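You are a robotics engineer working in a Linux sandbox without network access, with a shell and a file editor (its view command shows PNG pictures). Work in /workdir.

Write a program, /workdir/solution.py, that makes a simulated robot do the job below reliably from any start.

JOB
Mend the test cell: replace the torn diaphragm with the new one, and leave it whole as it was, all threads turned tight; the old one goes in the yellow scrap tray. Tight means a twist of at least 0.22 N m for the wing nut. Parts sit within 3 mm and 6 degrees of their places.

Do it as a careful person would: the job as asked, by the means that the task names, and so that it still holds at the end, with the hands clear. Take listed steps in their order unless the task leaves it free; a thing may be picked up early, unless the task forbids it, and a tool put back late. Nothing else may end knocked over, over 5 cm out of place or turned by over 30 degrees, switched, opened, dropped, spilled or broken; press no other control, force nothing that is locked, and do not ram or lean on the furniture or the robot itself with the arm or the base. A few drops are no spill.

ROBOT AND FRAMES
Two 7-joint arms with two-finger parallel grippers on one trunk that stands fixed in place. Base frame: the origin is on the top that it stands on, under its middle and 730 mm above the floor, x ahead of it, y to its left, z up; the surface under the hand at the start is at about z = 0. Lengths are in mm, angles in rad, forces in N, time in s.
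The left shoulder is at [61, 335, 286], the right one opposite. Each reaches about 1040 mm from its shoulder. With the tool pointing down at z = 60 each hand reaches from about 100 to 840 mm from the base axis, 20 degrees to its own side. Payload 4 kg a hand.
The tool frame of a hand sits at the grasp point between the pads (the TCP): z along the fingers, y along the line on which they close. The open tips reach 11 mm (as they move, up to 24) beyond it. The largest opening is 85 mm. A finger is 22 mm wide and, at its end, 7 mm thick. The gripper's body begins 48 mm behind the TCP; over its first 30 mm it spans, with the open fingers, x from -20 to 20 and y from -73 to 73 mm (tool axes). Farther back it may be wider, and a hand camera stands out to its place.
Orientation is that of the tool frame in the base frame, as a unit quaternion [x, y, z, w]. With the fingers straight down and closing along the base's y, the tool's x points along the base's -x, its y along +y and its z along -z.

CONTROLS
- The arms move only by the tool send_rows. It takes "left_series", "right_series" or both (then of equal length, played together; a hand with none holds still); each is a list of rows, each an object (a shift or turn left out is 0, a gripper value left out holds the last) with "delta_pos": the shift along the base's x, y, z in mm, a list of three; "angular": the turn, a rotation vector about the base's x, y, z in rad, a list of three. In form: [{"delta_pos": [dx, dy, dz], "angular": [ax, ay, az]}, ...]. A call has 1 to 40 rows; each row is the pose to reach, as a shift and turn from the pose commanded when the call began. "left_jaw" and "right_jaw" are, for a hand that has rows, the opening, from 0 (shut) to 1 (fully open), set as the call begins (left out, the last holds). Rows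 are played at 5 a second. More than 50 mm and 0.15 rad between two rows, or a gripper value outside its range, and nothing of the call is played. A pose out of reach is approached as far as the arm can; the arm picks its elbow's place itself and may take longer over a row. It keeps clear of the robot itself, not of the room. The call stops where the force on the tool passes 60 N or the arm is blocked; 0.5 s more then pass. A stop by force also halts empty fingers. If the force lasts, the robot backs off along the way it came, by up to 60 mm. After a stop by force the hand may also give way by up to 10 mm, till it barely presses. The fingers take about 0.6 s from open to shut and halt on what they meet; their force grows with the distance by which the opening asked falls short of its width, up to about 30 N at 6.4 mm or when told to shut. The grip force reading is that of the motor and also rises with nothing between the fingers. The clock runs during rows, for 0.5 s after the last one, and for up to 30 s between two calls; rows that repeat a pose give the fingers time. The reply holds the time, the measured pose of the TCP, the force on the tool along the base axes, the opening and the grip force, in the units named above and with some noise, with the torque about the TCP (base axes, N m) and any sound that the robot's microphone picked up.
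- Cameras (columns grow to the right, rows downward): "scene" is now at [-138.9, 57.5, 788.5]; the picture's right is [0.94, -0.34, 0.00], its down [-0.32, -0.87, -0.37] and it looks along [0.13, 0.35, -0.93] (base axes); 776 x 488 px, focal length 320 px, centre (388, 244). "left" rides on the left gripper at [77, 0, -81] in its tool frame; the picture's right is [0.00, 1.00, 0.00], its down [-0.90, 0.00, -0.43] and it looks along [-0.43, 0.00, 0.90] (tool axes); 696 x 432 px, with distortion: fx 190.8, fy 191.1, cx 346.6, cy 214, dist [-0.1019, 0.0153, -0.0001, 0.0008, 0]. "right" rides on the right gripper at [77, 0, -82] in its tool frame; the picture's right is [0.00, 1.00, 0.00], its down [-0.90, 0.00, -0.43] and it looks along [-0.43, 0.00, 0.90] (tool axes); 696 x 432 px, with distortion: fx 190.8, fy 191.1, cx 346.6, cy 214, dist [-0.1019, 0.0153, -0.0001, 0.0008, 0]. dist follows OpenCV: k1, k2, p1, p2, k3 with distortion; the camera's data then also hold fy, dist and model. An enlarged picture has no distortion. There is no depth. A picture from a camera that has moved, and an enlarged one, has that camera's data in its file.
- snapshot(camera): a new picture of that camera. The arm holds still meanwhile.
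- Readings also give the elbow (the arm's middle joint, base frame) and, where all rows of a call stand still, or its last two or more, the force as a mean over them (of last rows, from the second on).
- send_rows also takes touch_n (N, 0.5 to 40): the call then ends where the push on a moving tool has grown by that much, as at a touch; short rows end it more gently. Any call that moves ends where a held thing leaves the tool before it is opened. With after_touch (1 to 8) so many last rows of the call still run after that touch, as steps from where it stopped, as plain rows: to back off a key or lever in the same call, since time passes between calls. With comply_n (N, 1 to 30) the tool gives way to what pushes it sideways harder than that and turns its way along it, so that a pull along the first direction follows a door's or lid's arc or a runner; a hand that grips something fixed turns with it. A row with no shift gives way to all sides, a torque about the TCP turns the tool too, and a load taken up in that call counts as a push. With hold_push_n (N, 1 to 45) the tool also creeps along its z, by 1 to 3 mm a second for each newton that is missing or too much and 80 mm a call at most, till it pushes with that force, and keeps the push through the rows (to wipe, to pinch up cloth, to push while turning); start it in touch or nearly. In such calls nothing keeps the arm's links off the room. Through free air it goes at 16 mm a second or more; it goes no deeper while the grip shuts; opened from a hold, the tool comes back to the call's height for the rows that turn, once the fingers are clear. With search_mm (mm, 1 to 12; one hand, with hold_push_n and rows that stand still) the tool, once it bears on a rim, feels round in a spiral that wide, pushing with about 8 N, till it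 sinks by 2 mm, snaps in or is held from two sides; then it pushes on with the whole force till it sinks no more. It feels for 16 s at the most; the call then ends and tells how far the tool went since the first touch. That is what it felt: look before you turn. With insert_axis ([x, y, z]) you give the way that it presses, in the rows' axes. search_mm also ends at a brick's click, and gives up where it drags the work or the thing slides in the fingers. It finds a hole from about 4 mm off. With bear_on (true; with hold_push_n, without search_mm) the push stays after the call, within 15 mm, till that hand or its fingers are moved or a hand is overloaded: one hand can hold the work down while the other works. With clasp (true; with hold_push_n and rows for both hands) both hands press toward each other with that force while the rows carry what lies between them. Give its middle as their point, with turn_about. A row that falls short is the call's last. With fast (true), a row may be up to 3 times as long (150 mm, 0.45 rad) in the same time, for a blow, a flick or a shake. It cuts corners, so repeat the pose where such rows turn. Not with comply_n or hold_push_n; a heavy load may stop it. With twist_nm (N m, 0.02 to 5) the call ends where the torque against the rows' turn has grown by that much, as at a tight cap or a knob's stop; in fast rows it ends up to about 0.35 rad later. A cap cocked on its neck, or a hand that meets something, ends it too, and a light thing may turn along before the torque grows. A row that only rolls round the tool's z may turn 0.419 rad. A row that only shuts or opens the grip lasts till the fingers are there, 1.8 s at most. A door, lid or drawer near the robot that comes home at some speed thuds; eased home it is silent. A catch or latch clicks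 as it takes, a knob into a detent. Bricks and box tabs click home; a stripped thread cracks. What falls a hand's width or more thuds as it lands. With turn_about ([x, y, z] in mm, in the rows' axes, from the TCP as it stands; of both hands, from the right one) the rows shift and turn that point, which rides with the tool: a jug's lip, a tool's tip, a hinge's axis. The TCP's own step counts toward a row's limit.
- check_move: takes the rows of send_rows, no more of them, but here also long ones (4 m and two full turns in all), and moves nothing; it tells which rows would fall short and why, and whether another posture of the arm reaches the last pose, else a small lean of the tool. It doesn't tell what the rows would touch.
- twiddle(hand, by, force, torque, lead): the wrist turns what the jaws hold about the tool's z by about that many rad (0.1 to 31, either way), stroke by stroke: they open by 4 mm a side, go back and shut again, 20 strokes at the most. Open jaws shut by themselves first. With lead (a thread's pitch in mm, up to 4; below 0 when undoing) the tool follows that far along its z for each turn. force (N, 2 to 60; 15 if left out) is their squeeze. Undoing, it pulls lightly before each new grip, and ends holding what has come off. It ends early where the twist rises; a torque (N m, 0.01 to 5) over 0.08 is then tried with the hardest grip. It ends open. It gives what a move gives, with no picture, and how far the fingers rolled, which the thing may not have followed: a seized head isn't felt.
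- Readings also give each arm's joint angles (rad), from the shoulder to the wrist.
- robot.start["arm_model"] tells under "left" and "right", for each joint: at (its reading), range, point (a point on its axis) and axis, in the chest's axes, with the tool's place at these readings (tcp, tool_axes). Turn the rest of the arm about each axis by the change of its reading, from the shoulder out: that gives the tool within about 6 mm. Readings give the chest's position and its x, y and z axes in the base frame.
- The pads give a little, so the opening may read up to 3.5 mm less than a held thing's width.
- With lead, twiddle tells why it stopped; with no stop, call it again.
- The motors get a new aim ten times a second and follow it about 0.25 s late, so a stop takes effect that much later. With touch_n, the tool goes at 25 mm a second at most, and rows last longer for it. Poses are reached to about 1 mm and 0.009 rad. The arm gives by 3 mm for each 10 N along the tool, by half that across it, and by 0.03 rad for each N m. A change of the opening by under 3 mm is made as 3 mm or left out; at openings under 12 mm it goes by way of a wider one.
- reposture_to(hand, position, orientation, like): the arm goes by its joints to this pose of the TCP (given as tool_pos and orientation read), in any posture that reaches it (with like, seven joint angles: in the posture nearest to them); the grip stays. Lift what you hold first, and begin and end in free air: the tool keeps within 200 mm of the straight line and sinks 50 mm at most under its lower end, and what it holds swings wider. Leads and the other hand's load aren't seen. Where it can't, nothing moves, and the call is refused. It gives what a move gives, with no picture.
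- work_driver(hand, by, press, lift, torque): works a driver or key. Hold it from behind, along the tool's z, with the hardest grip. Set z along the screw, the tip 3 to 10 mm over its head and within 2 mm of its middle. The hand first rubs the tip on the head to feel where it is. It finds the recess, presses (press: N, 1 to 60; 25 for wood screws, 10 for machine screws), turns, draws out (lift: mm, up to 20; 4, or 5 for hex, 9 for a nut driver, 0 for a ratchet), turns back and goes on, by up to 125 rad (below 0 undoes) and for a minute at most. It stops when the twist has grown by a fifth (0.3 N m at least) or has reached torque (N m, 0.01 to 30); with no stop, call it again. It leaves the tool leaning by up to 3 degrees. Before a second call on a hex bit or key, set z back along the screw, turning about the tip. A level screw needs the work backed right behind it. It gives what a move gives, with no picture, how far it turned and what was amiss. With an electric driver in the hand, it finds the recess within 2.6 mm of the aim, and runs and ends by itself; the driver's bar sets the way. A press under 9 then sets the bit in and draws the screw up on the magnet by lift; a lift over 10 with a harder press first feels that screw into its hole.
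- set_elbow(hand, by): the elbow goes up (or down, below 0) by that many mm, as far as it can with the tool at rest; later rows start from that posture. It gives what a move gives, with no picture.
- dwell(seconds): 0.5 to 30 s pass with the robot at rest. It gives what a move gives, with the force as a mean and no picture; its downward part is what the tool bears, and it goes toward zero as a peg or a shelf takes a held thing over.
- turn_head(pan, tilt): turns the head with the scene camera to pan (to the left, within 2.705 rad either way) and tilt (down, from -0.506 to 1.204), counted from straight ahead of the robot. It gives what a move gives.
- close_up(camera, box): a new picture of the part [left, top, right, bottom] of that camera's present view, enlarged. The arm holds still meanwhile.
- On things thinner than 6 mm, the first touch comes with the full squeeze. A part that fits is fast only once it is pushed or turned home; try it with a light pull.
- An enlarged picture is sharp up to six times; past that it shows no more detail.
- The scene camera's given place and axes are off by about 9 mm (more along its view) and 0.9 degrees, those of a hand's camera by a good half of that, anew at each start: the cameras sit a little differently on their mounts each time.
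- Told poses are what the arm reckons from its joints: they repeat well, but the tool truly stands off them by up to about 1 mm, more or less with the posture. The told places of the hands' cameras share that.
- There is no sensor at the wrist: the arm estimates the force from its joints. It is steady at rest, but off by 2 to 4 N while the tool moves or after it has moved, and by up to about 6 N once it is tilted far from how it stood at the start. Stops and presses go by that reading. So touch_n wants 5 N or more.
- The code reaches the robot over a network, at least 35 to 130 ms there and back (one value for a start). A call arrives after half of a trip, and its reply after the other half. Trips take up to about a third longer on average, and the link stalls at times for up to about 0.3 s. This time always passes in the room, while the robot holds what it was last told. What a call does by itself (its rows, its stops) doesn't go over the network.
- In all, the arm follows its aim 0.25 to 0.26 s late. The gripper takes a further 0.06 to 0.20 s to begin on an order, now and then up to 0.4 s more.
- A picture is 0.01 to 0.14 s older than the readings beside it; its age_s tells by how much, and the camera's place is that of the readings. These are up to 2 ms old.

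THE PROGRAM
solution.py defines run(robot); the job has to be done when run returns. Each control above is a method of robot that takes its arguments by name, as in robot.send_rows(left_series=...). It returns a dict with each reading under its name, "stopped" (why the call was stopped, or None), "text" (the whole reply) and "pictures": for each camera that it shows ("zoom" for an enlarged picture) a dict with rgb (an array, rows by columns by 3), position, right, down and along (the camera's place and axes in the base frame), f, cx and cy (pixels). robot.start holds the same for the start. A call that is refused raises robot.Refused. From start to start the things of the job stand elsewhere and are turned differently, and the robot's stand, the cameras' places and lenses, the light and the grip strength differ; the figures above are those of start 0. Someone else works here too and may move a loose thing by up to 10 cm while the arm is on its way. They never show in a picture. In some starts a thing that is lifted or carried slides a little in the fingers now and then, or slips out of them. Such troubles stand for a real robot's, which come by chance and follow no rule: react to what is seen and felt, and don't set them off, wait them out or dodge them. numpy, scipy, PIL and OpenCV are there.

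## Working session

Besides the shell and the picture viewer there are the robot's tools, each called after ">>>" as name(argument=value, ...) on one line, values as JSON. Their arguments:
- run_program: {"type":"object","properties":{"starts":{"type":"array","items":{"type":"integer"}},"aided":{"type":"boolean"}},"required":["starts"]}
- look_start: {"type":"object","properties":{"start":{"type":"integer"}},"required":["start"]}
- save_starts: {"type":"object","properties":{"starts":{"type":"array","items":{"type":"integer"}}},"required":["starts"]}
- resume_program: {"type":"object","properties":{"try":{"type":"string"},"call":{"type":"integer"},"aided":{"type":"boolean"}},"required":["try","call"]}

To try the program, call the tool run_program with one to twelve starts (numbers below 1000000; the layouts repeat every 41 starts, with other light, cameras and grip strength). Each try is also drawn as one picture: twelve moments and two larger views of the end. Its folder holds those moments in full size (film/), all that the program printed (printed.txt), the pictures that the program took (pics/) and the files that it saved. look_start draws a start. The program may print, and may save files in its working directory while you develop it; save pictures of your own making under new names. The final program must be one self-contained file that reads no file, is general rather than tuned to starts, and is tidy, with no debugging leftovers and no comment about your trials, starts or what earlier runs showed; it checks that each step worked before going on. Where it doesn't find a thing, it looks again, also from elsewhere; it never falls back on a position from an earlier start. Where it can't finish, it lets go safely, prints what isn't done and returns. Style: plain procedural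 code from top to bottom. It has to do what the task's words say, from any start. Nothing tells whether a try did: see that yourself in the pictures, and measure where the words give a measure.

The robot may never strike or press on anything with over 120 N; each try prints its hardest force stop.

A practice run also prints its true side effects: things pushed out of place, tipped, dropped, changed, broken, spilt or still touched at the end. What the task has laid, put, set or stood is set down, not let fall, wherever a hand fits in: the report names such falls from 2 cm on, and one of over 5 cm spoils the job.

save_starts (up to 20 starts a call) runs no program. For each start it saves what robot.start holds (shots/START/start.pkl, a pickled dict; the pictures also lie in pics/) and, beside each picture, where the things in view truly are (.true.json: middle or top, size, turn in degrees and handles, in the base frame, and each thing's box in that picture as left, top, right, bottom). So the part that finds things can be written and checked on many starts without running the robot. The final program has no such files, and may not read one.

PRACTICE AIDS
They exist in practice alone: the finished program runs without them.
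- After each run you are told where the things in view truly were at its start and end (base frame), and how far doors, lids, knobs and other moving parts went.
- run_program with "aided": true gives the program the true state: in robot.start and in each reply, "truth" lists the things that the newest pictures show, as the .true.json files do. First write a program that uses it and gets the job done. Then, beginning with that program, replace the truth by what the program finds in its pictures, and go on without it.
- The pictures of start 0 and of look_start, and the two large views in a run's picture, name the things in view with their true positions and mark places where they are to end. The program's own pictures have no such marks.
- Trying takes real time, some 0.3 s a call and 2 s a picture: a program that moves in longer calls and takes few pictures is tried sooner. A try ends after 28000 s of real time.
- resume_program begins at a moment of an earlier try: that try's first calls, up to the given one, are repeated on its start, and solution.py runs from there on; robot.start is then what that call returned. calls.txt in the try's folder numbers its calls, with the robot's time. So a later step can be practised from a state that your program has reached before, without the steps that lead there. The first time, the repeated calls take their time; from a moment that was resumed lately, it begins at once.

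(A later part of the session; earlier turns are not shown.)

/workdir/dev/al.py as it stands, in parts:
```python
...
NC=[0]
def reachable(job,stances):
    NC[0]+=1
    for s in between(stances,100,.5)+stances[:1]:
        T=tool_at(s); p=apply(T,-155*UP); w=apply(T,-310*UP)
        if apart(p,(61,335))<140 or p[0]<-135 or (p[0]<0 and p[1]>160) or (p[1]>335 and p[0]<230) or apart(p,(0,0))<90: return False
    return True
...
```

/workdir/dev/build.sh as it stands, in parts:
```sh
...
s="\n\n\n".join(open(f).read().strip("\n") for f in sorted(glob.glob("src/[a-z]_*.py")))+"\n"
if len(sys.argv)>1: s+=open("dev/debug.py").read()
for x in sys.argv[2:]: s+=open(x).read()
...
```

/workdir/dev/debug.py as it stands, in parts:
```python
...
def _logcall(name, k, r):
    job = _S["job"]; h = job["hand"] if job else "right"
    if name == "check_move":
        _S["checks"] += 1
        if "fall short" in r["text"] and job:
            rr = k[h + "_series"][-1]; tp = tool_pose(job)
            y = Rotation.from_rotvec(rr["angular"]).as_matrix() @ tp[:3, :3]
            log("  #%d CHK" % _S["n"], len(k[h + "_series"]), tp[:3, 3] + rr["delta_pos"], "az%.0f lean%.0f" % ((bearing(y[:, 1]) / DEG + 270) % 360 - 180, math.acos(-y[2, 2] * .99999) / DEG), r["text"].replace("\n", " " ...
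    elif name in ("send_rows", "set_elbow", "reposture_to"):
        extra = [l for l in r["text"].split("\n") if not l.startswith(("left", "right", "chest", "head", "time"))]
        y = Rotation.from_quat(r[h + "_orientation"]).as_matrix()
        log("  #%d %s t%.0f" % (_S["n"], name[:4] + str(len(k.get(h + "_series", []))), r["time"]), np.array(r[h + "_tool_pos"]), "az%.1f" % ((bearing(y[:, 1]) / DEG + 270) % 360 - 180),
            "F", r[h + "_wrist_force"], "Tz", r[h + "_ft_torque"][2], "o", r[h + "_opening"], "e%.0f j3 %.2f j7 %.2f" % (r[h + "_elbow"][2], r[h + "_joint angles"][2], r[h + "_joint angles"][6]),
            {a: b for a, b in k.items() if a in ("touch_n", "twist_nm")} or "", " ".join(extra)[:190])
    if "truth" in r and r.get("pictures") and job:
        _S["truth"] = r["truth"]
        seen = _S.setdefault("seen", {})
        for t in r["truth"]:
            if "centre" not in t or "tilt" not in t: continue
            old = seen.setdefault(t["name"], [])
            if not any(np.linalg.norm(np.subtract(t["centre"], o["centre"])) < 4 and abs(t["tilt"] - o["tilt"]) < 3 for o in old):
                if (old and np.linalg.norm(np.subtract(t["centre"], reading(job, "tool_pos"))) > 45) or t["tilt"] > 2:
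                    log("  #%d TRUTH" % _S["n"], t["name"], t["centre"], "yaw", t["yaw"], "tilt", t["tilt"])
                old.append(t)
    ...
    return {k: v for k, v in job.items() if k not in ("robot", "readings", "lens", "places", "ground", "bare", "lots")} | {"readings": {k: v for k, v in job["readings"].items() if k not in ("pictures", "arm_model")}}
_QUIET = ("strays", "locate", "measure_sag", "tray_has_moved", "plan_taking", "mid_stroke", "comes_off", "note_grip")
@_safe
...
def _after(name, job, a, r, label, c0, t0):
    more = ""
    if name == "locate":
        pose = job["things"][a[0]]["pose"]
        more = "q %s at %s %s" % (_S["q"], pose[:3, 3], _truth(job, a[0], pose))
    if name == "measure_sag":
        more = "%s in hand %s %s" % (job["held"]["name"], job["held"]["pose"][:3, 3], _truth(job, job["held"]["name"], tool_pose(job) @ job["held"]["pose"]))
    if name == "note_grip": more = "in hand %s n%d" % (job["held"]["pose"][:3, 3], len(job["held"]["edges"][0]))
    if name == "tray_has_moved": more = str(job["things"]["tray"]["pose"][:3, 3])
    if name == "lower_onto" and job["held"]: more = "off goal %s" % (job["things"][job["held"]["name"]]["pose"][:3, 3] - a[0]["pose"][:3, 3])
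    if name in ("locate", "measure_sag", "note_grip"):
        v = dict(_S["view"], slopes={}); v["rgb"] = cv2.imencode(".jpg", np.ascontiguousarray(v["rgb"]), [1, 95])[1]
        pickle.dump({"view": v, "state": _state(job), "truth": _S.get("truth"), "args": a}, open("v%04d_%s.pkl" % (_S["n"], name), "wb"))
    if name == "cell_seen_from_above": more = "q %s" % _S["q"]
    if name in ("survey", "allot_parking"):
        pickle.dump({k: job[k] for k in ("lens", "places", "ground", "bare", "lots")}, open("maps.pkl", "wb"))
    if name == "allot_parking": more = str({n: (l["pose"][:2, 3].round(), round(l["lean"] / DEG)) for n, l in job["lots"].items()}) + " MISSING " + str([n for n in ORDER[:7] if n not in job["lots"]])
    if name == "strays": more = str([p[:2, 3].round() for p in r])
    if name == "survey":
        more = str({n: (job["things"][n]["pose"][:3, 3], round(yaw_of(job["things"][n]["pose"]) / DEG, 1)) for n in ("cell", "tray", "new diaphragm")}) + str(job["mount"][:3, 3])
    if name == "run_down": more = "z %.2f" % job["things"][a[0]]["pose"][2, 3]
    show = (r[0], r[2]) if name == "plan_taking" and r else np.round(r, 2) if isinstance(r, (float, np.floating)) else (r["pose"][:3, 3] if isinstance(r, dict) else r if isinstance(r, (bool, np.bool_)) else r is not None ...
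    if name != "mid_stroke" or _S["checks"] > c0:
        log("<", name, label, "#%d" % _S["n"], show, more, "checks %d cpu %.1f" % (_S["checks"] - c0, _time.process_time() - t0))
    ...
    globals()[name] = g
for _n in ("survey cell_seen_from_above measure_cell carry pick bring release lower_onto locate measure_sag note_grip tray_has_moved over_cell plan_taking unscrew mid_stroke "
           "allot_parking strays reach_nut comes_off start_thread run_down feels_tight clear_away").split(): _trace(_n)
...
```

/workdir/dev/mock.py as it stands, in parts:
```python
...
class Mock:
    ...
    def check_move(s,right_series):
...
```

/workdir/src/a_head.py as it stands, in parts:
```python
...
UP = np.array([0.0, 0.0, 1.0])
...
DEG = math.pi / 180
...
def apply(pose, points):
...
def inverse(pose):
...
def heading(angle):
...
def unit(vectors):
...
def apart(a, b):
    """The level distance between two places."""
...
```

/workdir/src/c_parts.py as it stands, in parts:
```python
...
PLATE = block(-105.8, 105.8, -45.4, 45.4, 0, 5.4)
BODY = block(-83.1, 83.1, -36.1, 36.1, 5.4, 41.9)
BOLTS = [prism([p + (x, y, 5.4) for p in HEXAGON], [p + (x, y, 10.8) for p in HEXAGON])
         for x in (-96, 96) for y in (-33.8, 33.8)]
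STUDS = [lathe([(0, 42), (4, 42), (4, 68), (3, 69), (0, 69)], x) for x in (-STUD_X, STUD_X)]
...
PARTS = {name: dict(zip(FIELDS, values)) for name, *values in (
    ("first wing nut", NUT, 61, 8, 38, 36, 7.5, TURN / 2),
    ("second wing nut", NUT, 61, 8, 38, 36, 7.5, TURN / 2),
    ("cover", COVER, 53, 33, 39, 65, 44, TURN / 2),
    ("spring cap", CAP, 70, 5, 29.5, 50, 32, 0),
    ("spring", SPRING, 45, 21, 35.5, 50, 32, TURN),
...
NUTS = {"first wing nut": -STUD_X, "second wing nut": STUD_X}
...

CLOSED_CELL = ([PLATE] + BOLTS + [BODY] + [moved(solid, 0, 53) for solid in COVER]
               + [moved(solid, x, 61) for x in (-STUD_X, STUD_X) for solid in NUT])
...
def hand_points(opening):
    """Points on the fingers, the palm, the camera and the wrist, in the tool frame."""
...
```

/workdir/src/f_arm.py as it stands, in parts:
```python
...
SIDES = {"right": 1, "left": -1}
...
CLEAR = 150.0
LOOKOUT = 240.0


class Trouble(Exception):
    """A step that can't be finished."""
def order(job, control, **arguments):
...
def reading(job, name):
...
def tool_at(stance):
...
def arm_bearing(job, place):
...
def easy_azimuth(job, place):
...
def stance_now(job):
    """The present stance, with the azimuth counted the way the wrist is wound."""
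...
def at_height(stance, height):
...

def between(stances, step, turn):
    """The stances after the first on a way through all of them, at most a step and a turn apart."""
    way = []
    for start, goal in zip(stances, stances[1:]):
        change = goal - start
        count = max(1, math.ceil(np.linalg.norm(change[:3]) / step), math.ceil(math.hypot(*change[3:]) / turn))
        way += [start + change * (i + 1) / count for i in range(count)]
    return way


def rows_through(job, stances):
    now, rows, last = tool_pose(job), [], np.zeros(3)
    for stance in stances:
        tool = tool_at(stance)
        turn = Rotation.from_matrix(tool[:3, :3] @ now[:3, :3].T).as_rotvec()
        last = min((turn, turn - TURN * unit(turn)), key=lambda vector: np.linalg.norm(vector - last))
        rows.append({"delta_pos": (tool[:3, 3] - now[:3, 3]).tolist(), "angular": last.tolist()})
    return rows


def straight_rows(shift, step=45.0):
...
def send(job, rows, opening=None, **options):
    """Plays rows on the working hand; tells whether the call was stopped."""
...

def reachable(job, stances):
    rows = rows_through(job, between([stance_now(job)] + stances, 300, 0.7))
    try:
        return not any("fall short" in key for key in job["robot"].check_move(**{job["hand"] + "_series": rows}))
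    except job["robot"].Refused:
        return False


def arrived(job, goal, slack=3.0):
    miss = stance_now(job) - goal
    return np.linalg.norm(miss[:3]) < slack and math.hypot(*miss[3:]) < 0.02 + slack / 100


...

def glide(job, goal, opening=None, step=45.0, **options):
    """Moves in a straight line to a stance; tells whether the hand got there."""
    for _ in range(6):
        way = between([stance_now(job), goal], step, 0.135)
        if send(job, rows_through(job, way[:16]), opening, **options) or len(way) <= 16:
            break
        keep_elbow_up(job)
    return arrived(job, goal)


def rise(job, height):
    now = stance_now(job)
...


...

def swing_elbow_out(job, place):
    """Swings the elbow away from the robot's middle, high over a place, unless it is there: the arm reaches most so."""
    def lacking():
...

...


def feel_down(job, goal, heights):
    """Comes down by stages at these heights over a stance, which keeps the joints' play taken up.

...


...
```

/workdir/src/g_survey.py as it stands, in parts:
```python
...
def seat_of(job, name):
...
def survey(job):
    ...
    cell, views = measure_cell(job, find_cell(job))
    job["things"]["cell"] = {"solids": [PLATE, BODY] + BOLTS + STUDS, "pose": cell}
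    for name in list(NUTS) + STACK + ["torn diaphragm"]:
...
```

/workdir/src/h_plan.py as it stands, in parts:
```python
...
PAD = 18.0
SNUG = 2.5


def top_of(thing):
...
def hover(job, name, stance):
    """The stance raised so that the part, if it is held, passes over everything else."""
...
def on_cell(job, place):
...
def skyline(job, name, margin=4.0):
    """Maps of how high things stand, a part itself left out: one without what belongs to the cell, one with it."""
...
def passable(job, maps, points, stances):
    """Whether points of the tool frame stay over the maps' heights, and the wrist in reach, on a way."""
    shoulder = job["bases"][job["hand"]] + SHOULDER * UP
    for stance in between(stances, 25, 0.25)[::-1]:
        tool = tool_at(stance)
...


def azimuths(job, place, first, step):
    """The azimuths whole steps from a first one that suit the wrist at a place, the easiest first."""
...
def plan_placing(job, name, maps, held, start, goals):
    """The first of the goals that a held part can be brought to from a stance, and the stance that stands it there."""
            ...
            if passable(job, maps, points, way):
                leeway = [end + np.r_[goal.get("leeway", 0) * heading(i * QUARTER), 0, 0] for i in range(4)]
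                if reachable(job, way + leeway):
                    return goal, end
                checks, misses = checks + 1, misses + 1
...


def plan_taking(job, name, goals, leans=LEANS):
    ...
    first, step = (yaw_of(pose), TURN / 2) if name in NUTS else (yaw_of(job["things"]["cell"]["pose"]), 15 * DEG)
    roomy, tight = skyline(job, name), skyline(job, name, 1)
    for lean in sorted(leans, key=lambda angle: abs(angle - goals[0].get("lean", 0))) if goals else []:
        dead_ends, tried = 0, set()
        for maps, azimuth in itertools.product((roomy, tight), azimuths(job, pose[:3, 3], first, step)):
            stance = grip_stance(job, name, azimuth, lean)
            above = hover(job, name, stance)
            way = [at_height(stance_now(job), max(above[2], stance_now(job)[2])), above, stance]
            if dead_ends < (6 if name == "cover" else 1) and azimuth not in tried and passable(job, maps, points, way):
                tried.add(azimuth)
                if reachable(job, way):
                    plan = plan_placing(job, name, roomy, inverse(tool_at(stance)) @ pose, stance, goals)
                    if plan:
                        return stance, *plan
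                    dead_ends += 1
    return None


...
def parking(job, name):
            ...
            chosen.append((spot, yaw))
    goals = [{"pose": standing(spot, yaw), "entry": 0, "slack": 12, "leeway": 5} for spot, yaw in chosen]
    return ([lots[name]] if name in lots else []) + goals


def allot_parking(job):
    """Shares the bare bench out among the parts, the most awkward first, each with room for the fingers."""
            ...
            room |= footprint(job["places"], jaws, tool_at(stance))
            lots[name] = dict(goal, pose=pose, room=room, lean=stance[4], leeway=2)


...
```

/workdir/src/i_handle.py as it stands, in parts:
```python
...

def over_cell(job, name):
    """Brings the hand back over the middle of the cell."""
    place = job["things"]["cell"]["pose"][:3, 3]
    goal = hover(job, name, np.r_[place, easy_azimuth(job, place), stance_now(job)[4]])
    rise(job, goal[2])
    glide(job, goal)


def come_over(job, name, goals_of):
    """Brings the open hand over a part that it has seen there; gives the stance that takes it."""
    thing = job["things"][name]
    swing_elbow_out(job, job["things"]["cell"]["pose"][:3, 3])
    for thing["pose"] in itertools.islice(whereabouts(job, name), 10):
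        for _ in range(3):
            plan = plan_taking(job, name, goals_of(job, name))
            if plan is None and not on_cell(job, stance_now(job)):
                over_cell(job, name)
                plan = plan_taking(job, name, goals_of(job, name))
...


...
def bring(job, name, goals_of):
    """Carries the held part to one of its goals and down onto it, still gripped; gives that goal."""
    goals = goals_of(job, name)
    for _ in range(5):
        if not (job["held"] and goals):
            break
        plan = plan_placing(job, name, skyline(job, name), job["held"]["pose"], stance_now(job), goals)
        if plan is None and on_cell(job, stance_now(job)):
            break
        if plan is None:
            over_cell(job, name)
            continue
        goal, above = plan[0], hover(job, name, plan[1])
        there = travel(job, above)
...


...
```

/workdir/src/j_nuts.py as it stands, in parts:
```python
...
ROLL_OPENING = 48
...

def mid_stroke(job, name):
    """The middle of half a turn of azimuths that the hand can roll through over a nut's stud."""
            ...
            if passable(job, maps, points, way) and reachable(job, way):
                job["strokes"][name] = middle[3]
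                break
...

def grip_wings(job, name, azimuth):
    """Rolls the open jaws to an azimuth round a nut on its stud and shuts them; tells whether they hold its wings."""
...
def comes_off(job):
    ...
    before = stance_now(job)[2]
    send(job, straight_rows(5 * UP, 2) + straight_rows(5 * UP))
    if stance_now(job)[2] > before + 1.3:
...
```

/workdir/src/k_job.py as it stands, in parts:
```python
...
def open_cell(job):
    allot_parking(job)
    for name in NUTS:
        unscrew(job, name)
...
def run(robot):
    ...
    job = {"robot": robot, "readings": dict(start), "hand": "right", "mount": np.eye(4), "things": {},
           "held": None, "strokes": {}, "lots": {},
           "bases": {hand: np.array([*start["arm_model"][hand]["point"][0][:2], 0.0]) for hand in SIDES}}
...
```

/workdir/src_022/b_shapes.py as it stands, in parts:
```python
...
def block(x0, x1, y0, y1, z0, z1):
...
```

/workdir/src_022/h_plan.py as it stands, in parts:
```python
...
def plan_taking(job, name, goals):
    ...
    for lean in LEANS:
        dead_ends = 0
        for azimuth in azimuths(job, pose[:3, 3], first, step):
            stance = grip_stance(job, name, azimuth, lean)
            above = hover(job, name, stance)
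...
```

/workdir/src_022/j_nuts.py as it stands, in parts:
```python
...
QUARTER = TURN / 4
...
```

```bash
cd /workdir; python3 - <<'E'
p='src/f_arm.py'; s=open(p).read()
a=s.index('def between'); b=s.index('def rows_through')
s=s[:a]+'''def round_the_column(job, start, goal):
    """The stances after the start on a line to a goal, bent where it would pass close to the other arm's column."""
    foot = next(base for hand, base in job["bases"].items() if hand != job["hand"])
    length, way = apart(start, goal), []
    for share in np.linspace(0, 1, int(length / 50) + 2)[1:-1]:
        stance = start + share * (goal - start)
        least = min(COLUMN_BERTH, apart(start, foot) + 0.6 * share * length, apart(goal, foot) + 0.6 * (1 - share) * length)
        if apart(stance, foot) < least:
            way.append(np.r_[foot[:2] + least * unit(stance[:2] - foot[:2]), stance[2:]])
    return way + [goal]


def between(job, stances, step, turn):
    """The stances after the first on a way through all of them, at most a step and a turn apart."""
    way = [stances[0]]
    for start, goal in zip(stances, stances[1:]):
        for corner in round_the_column(job, start, goal):
            change = corner - way[-1]
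            count = max(1, math.ceil(np.linalg.norm(change[:3]) / step), math.ceil(math.hypot(*change[3:]) / turn))
            way += [corner - change * left / count for left in range(count)[::-1]]
    return way[1:]


'''+s[b:]
s=s.replace("LOOKOUT = 240.0\n","LOOKOUT = 240.0\nCOLUMN_BERTH = 180.0\n")
a=s.index('def reachable'); b=s.index('def arrived')
s=s[:a]+'''def reachable(job, stances, leeway=0.0):
    """Whether the arm can go through the stances, with some leeway to all sides at the last two."""
    spare = [stance + np.r_[leeway * heading(i * QUARTER), 0, 0] for stance in stances[:-3:-1] for i in range(4) if leeway]
    rows = rows_through(job, between(job, [stance_now(job)] + stances + spare, 300, 0.7))
    try:
        return not any("fall short" in key for key in job["robot"].check_move(**{job["hand"] + "_series": rows}))
    except job["robot"].Refused:
        return False


'''+s[b:]
a=s.index('def glide'); b=s.index('def rise')
s=s[:a]+'''def glide(job, goal, opening=None, step=45.0, **options):
    """Moves to a stance; tells whether the hand got there."""
    way = between(job, [stance_now(job), goal], step, 0.13)
    for piece in np.array_split(way, math.ceil(len(way) / 16)):
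        if send(job, rows_through(job, piece), opening, **options) or not arrived(job, piece[-1], 10):
            break
    return arrived(job, goal)


'''+s[b:]
a=s.index('def swing_elbow_out'); b=s.index('def feel_down')
s=s[:a]+'''def elbow_astray(job):
    """How far the third joint is from where it holds the elbow away from the robot's middle; the arm reaches most so."""
    stance = stance_now(job)
    roll = stance[3] - easy_azimuth(job, stance)
    return reading(job, "joint angles")[2] + 0.65 * SIDES[job["hand"]] + 0.27 * roll


def swing_elbow_out(job):
    if abs(elbow_astray(job)) > ELBOW_PLAY and rise(job, LOOKOUT):
        joints = np.array(reading(job, "joint angles")) - 1.75 * elbow_astray(job) * np.eye(7)[2]
        with contextlib.suppress(job["robot"].Refused):
            order(job, "reposture_to", hand=job["hand"], position=list(reading(job, "tool_pos")),
                  orientation=list(reading(job, "orientation")), like=joints.tolist())


'''+s[b:]
s=s.replace("COLUMN_BERTH = 180.0\n","COLUMN_BERTH = 180.0\nELBOW_PLAY = 0.3\n")
open(p,'w').write(s)

p='src/g_survey.py'; s=open(p).read()
s=s.replace("swing_elbow_out(job, place)","swing_elbow_out(job)")
s=s.replace('''{"solids": [PLATE, BODY] + BOLTS + STUDS, "pose": cell}''','''{"solids": OPEN_CELL, "pose": cell}''')
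open(p,'w').write(s)
p='src/c_parts.py'; s=open(p).read()
s=s.replace('''CLOSED_CELL = (''','''OPEN_CELL = ([PLATE, block(-29, 29, -36.1, 36.1, 5.4, 38.9)] + BOLTS + STUDS
             + [block(29 * side, 83.1 * side, -36.1, 36.1, 5.4, 41.9) for side in (-1, 1)])
CLOSED_CELL = (''')
open(p,'w').write(s)

p='src/h_plan.py'; s=open(p).read()
s=s.replace("between(stances, 25, 0.25)","between(job, stances, 25, 0.25)")
s=s.replace('''                leeway = [end + np.r_[goal.get("leeway", 0) * heading(i * QUARTER), 0, 0] for i in range(4)]
                if reachable(job, way + leeway):
''','''                if reachable(job, way, goal.get("leeway", LEEWAY)):
''')
s=s.replace('''        dead_ends, tried = 0, set()
        for maps, azimuth in itertools.product((roomy, tight), azimuths(job, pose[:3, 3], first, step)):
''','''        dead_ends = 0
        for (maps, leeway), azimuth in itertools.product(margins, azimuths(job, pose[:3, 3], first, step)):
''')
s=s.replace('''            if dead_ends < (6 if name == "cover" else 1) and azimuth not in tried and passable(job, maps, points, way):
                tried.add(azimuth)
                if reachable(job, way):
                    plan = plan_placing(job, name, roomy, inverse(tool_at(stance)) @ pose, stance, goals)
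                    if plan:
                        return stance, *plan
                    dead_ends += 1
''','''            if (dead_ends < (6 if name == "cover" else 1) and passable(job, maps, points, way)
                    and reachable(job, way, leeway)):
                plan = plan_placing(job, name, margins[0][0], inverse(tool_at(stance)) @ pose, stance, goals)
                if plan:
                    return stance, *plan
                dead_ends += 1
''')
s=s.replace('''    roomy, tight = skyline(job, name), skyline(job, name, 1)
''','''    margins = (skyline(job, name), LEEWAY), (skyline(job, name, 1), 1.0)
''')
s=s.replace('"leeway": 5}','"leeway": 2 * LEEWAY}').replace(", leeway=2)",", leeway=LEEWAY)")
s=s.replace("SNUG = 2.5\n","SNUG = 2.5\nLEEWAY = 3.5\n")
open(p,'w').write(s)

p='src/i_handle.py'; s=open(p).read()
a=s.index('def over_cell'); b=s.index('def come_over')
s=s[:a]+'''def over_cell(job, name):
    """Brings the hand back over the middle of the cell, and the arm into its best posture."""
    goal = hover(job, name, np.r_[job["things"]["cell"]["pose"][:3, 3], stance_now(job)[3:]])
    goal[2] = max(goal[2], stance_now(job)[2])
    if rise(job, goal[2]) and glide(job, goal) and glide(job, np.r_[goal[:3], easy_azimuth(job, goal), goal[4]]):
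        swing_elbow_out(job)


'''+s[b:]
s=s.replace('''    swing_elbow_out(job, job["things"]["cell"]["pose"][:3, 3])
''','''    if abs(elbow_astray(job)) > ELBOW_PLAY:
        over_cell(job, name)
''')
s=s.replace('''            if plan is None and not on_cell(job, stance_now(job)):
''','''            if plan is None:
''')
s=s.replace('''    goals = goals_of(job, name)
    for _ in range(5):
        if not (job["held"] and goals):
            break
        plan = plan_placing(job, name, skyline(job, name), job["held"]["pose"], stance_now(job), goals)
        if plan is None and on_cell(job, stance_now(job)):
            break
        if plan is None:
            over_cell(job, name)
            continue
''','''    goals, stuck = goals_of(job, name), False
    for _ in range(6):
        if not (job["held"] and goals):
            break
        plan = plan_placing(job, name, skyline(job, name), job["held"]["pose"], stance_now(job), goals)
        if plan is None and stuck:
            break
        stuck = plan is None
        if stuck:
            over_cell(job, name)
            continue
''')
open(p,'w').write(s)

p='src/j_nuts.py'; s=open(p).read()
a=s.index('def mid_stroke'); b=s.index('def grip_wings')
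s=s[:a]+'''def plan_stroke(job, name):
    """The middle of half a turn of azimuths that the hand can roll through over a nut's stud, with some to spare."""
    place = apply(seat_of(job, name), PARTS[name]["grip"] * UP)
    maps, points = skyline(job, name), hand_points(ROLL_OPENING)
    for spare, turn in itertools.product((0.3, 0.1), sorted(range(-120, 50, 8), key=lambda degrees: abs(degrees + 24))):
        middle = np.r_[place, arm_bearing(job, place) + SIDES[job["hand"]] * turn * DEG, 0]
        over = at_height(middle, CLEAR)
        way = [over, middle, middle + (0, 0, 13, QUARTER + spare, 0), middle - (0, 0, 0, QUARTER + 0.22, 0), middle, over]
        if passable(job, maps, points, way) and reachable(job, way):
            return middle[3]
    raise Trouble(f"the hand can't turn the {name}")


'''+s[b:]
s=s.replace('mid_stroke(job, name)','job["strokes"][name]')
s=s.replace("send(job, straight_rows(5 * UP, 2) + straight_rows(5 * UP))","send(job, straight_rows(5 * UP))")
s=s.replace('''    thing, middle = job["things"][name], job["strokes"][name]
''','''    thing, middle = job["things"][name], job["strokes"][name]
    if not on_cell(job, stance_now(job)):
        over_cell(job, name)
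''')
open(p,'w').write(s)
p='src/k_job.py'; s=open(p).read()
s=s.replace('''    allot_parking(job)
''','''    job["strokes"] = {name: plan_stroke(job, name) for name in NUTS}
    allot_parking(job)
''').replace('''"held": None, "strokes": {}, "lots": {},''','''"held": None, "lots": {},''')
open(p,'w').write(s)
p='dev/debug.py'; s=open(p).read()
s=s.replace('unscrew mid_stroke','unscrew plan_stroke').replace('"mid_stroke", ','"plan_stroke", ').replace('if name != "mid_stroke" or _S["checks"] > c0:','if True:')
s=s.replace('''if not l.startswith(("left", "right", "chest", "head", "time"))]''','''if not l.startswith(("left", "right", "chest", "head", "time", "hardest", "stops so"))]''')
open(p,'w').write(s)
E
sed -i 's/between(stances,100,.5)/between(job,stances,100,.5)/; s/def reachable(job,stances):/def reachable(job,stances,leeway=0):/' dev/al.py
dev/build.sh debug; python3 dev/mock.py 0 36; grep -A8 -m2 "DEBUGERR\|Traceback" /tmp/mk/log.txt;  dev/lg.sh 023 5 484 512 230 | grep -v "TRUTH [^c]"; dev/lg.sh 023 5 359 382 200 | grep -v "TRUTH [^n]"
```

```text
1690 solution.py
The test cell is mended and the torn diaphragm lies in the tray.
0 444 65 3014 9.3
The test cell is mended and the torn diaphragm lies in the tray.
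36 443 67 3096 9.7
 #484 send2 t663 [213.5 340.3 69.7] az44.8 F [0.9, 0.1, 2.5] Tz -0.15 o 65.7 e442 j3 -0.56 j7 -0.76 
 #485 send3 t664 [212. 338.9 58.4] az44.8 F [1.4, 0.3, 1.2] Tz -0.33 o 65.7 e439 j3 -0.56 j7 -0.77 {'touch_n': 12} 
 #486 send4 t666 [214. 340.1 39.8] az44.8 F [-0.1, -0.3, 1.4] Tz -0.24 o 65.7 e427 j3 -0.55 j7 -0.76 {'touch_n': 12} 
 #487 send3 t667 [213.7 340.1 39.6] az44.8 F [0.0, -0.4, 1.3] Tz -0.24 o 0.0 e427 j3 -0.55 j7 -0.76 
 #488 send2 t669 [213.7 340.1 39.6] az44.8 F [0.0, -0.5, 1.3] Tz -0.24 o 65.1 e427 j3 -0.55 j7 -0.76 
 #489 send3 t670 [213.6 339.4 138.1] az44.8 F [0.6, 0.5, 1.0] Tz -0.27 o 65.1 e462 j3 -0.55 j7 -0.72 
 < pick ['cover', 'seat'] #489 False checks 2 cpu 1.2
 > pick ['cover', 'seat'] #489
 < plan_taking ['cover'] #491 (([213.01, 339.52, 39. , 0.78, 0. ]), ([227.2 , 226.69, 92. , 0.78, -0. ])) checks 2 cpu 0.0
 #492 send1 t671 [212.6 340.3 137.2] az44.8 F [0.9, 0.0, 1.5] Tz -0.24 o 65.1 e461 j3 -0.55 j7 -0.72 
 #493 TRUTH cell cover [220.0, 418.0, 19.0] yaw -136.0 tilt 0
 < locate ['cover'] #493 False q [0.1, 0.1, 0.06] at [213.01 339.52 0. ] err [ -6.99 -78.48 0. ] yaw 44.8 true -136.0 tilt 0/0.0 cpu 1.1
 #495 send1 t673 [212.8 339.9 150.3] az44.8 F [-0.1, 0.5, 1.4] Tz -0.2 o 65.1 e464 j3 -0.55 j7 -0.71 
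 #496 send8 t675 [223.2 290.4 239.8] az102.3 F [-1.8, 1.4, 0.2] Tz -0.09 o 85.2 e526 j3 -0.75 j7 0.24 
 < strays ['cover'] #497 True [([223., 413.])] cpu 0.1
 < locate ['cover'] #498 True q [0.28, 0.27, 0.26] at [257.42 372.45 0. ] err [ 37.42 -45.55 0. ] yaw 43.4 true -136.0 tilt 0/0.0 cpu 6.9
 < locate ['cover'] #499 True q [0.71, 0.71, 0.5] at [221.25 418.17 0. ] err [1.25 0.17 0. ] yaw 43.4 true -136.0 tilt 0/0.0 cpu 6.7
 < plan_taking ['cover'] #501 (([255.65, 370.68, 40.08, 0.78, 0.14]), ([225.47, 224.88, 93.08, 0.81, 0.14])) checks 2 cpu 0.0
 #502 send8 t691 [255.5 370.7 142.4] az44.6 F [0.5, -1.0, 2.2] Tz -0.15 o 65.1 e459 j3 -0.50 j7 -0.69 
 < locate ['cover'] #503 False q [0.16, 0.16, 0.16] at [257.42 372.45 0. ] err [ 37.42 -45.55 0. ] yaw 43.4 true -136.0 tilt 0/0.0 cpu 1.1
 < plan_taking ['cover'] #505 (([218.91, 414.14, 40.72, 1.04, 0.26]), ([224.96, 222.61, 93.72, 1.07, 0.26])) checks 2 cpu 0.1
 #506 send1 t693 [256.2 371.4 146.3] az44.6 F [0.9, -0.6, 2.4] Tz -0.34 o 65.1 e460 j3 -0.50 j7 -0.69 
 #507 send3 t694 [218.7 414.2 146.3] az59.8 F [0.3, -0.5, 0.0] Tz -0.45 o 65.1 e465 j3 -0.56 j7 -0.54 
 < locate ['cover'] #508 True q [0.52, 0.52, 0.38] at [220.47 418.45 0. ] err [0.47 0.45 0. ] yaw 43.4 true -136.0 tilt 0/0.0 cpu 1.0
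 #509 send2 t697 [218.1 413.4 70.4] az60.2 F [0.5, 0.0, 2.7] Tz -0.38 o 65.1 e442 j3 -0.53 j7 -0.59 
 #510 send2 t698 [218.2 415.2 61.3] az59.7 F [-0.4, 0.3, 1.4] Tz -0.37 o 65.1 e437 j3 -0.52 j7 -0.60 {'touch_n': 12} 
 #511 send5 t699 [218.5 414. 39.8] az59.7 F [0.0, -0.3, 2.2] Tz -0.18 o 65.1 e428 j3 -0.51 j7 -0.61 {'touch_n': 12} 
 #512 send3 t701 [218.4 413.9 40. ] az59.8 F [0.1, -0.9, 2.8] Tz -0.2 o 43.1 e429 j3 -0.51 j7 -0.61 
 #360 send8 t555 [ 47.8 136.3 239.7] az52.7 F [-0.8, 0.7, 2.7] Tz -0.2 o 85.2 e649 j3 -0.75 j7 -1.00 
 < strays ['new diaphragm'] #361 True [([ 37., 216.])] cpu 0.2
 < locate ['new diaphragm'] #362 True q [0.61, 0.25, 0.21] at [ 37.55 216.29 -0. ] err [ 1.55 1.29 -0.5 ] yaw 90.0 true -146.0 tilt 0/0.0 cpu 0.3
 < locate ['new diaphragm'] #363 True q [0.62, 0.23, 0.24] at [ 37.57 216.18 -0. ] err [ 1.57 1.18 -0.5 ] yaw 45.0 true -146.0 tilt 0/0.0 cpu 0.3
 #365 CHK 7 [225.42 224.93 68.08] az45 lean8 right hand would fall short: row 2, 3, 4, 5, 6, 7 (row 2: the arm would meet the robot's body; short by 179.0 mm and 0.506 rad; another posture of the arm 
 #366 CHK 8 [225.94 224.53 68.08] az60 lean8 right hand would fall short: row 2, 3, 4, 5, 6, 7, 8 (row 2: the arm would meet the other arm; short by 82.0 mm and 0.332 rad; another posture of the arm r
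 #367 CHK 8 [226.54 224.28 68.08] az75 lean8 right hand would fall short: row 2, 3, 4, 5, 6, 7, 8 (row 2: the arm would meet the other arm; short by 79.0 mm and 0.436 rad; another posture of the arm r
 #368 CHK 8 [227.19 224.19 68.08] az90 lean8 right hand would fall short: row 2, 3, 4, 5, 6, 7, 8 (row 2: the arm would meet the other arm; short by 82.0 mm and 0.559 rad; another posture of the arm r
 #369 CHK 9 [227.84 224.27 68.08] az105 lean8 right hand would fall short: row 2, 3, 4, 5, 6, 7, 8, 9 (row 2: the arm would meet the other arm; short by 51.0 mm and 0.419 rad; another posture of the a
 #370 CHK 9 [228.45 224.52 68.08] az120 lean8 right hand would fall short: row 2, 3, 4, 5, 6, 7, 8, 9 (row 2: the arm would meet the other arm; short by 53.0 mm and 0.506 rad; another posture of the a
 #371 CHK 9 [228.97 224.92 68.08] az135 lean8 right hand would fall short: row 2, 3, 4, 5, 6, 7, 8, 9 (row 2: the arm would meet the other arm; short by 55.0 mm and 0.593 rad; another posture of the a
 #372 CHK 10 [229.37 225.43 68.08] az150 lean8 right hand would fall short: row 2, 3, 4, 5, 6, 7, 8, 9, 10 (row 2: the arm would meet the other arm; short by 40.0 mm and 0.471 rad; another posture of 
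 #373 CHK 10 [229.62 226.04 68.08] az165 lean8 right hand would fall short: row 2, 3, 4, 5, 6, 7, 8, 9, 10 (row 2: the arm would meet the other arm; short by 41.0 mm and 0.559 rad; another posture of 
 #374 CHK 4 [ 39.97 215.64 32.08] az-15 lean8 right hand would fall short: row 3, 4 (row 3: the arm would meet the robot's body; short by 20.0 mm and 0.157 rad; no clear posture reaches the last pose 
 #375 CHK 5 [ 39.72 215.04 32.08] az-30 lean8 right hand would fall short: row 4, 5 (row 4: the arm would meet the robot's body; short by 17.0 mm and 0.175 rad; no clear posture reaches the last pose 
 < plan_taking ['new diaphragm'] #377 (([ 39.32, 214.52, 32.08, -0.79, -0.14]), ([228.98, 228.46, 68.08, 0.78, -0.14])) checks 14 cpu 0.1
 #378 send13 t560 [ 38.7 214.8 117.1] az-45.3 F [0.7, -0.2, 1.9] Tz -0.23 o 34.7 e609 j3 -0.28 j7 -2.45 
 < locate ['new diaphragm'] #379 True q [0.5, 0.23, 0.25] at [ 37.09 215.18 -0. ] err [ 1.09 0.18 -0.5 ] yaw 90.0 true -146.0 tilt 0/0.0 cpu 0.3
 #380 send2 t561 [ 38.7 213.4 61.6] az-45.1 F [-0.2, 0.9, 1.7] Tz -0.23 o 34.7 e584 j3 -0.26 j7 -2.44 
 #381 send2 t562 [ 39.2 213.2 52.8] az-45.2 F [0.0, 1.7, 1.2] Tz -0.14 o 34.7 e581 j3 -0.25 j7 -2.45 {'touch_n': 12} 
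 #382 send5 t564 [ 39.2 213.8 31.6] az-45.2 F [0.3, 0.2, 1.2] Tz -0.33 o 34.7 e570 j3 -0.23 j7 -2.44 {'touch_n': 12} 
```

```bash
cd /workdir && ls && wc -l src/*.py && ls runs | tail -20
```

```text
dev
pics
runs
shots
solution.py
src
src_016
src_019
src_022
start0
tab.py
   77 src/a_head.py
   93 src/b_shapes.py
   80 src/c_parts.py
  192 src/d_vision.py
  153 src/e_scene.py
  212 src/f_arm.py
  134 src/g_survey.py
  183 src/h_plan.py
  203 src/i_handle.py
  157 src/j_nuts.py
   74 src/k_job.py
 1558 total
019_start4
019_start7
020_start4
021_start10
022_start10
022_start12
022_start17
022_start23
023_start0
023_start1
023_start10
023_start13
023_start14
023_start17
023_start3
023_start35
023_start36
023_start5
023_start6
023_start7
```

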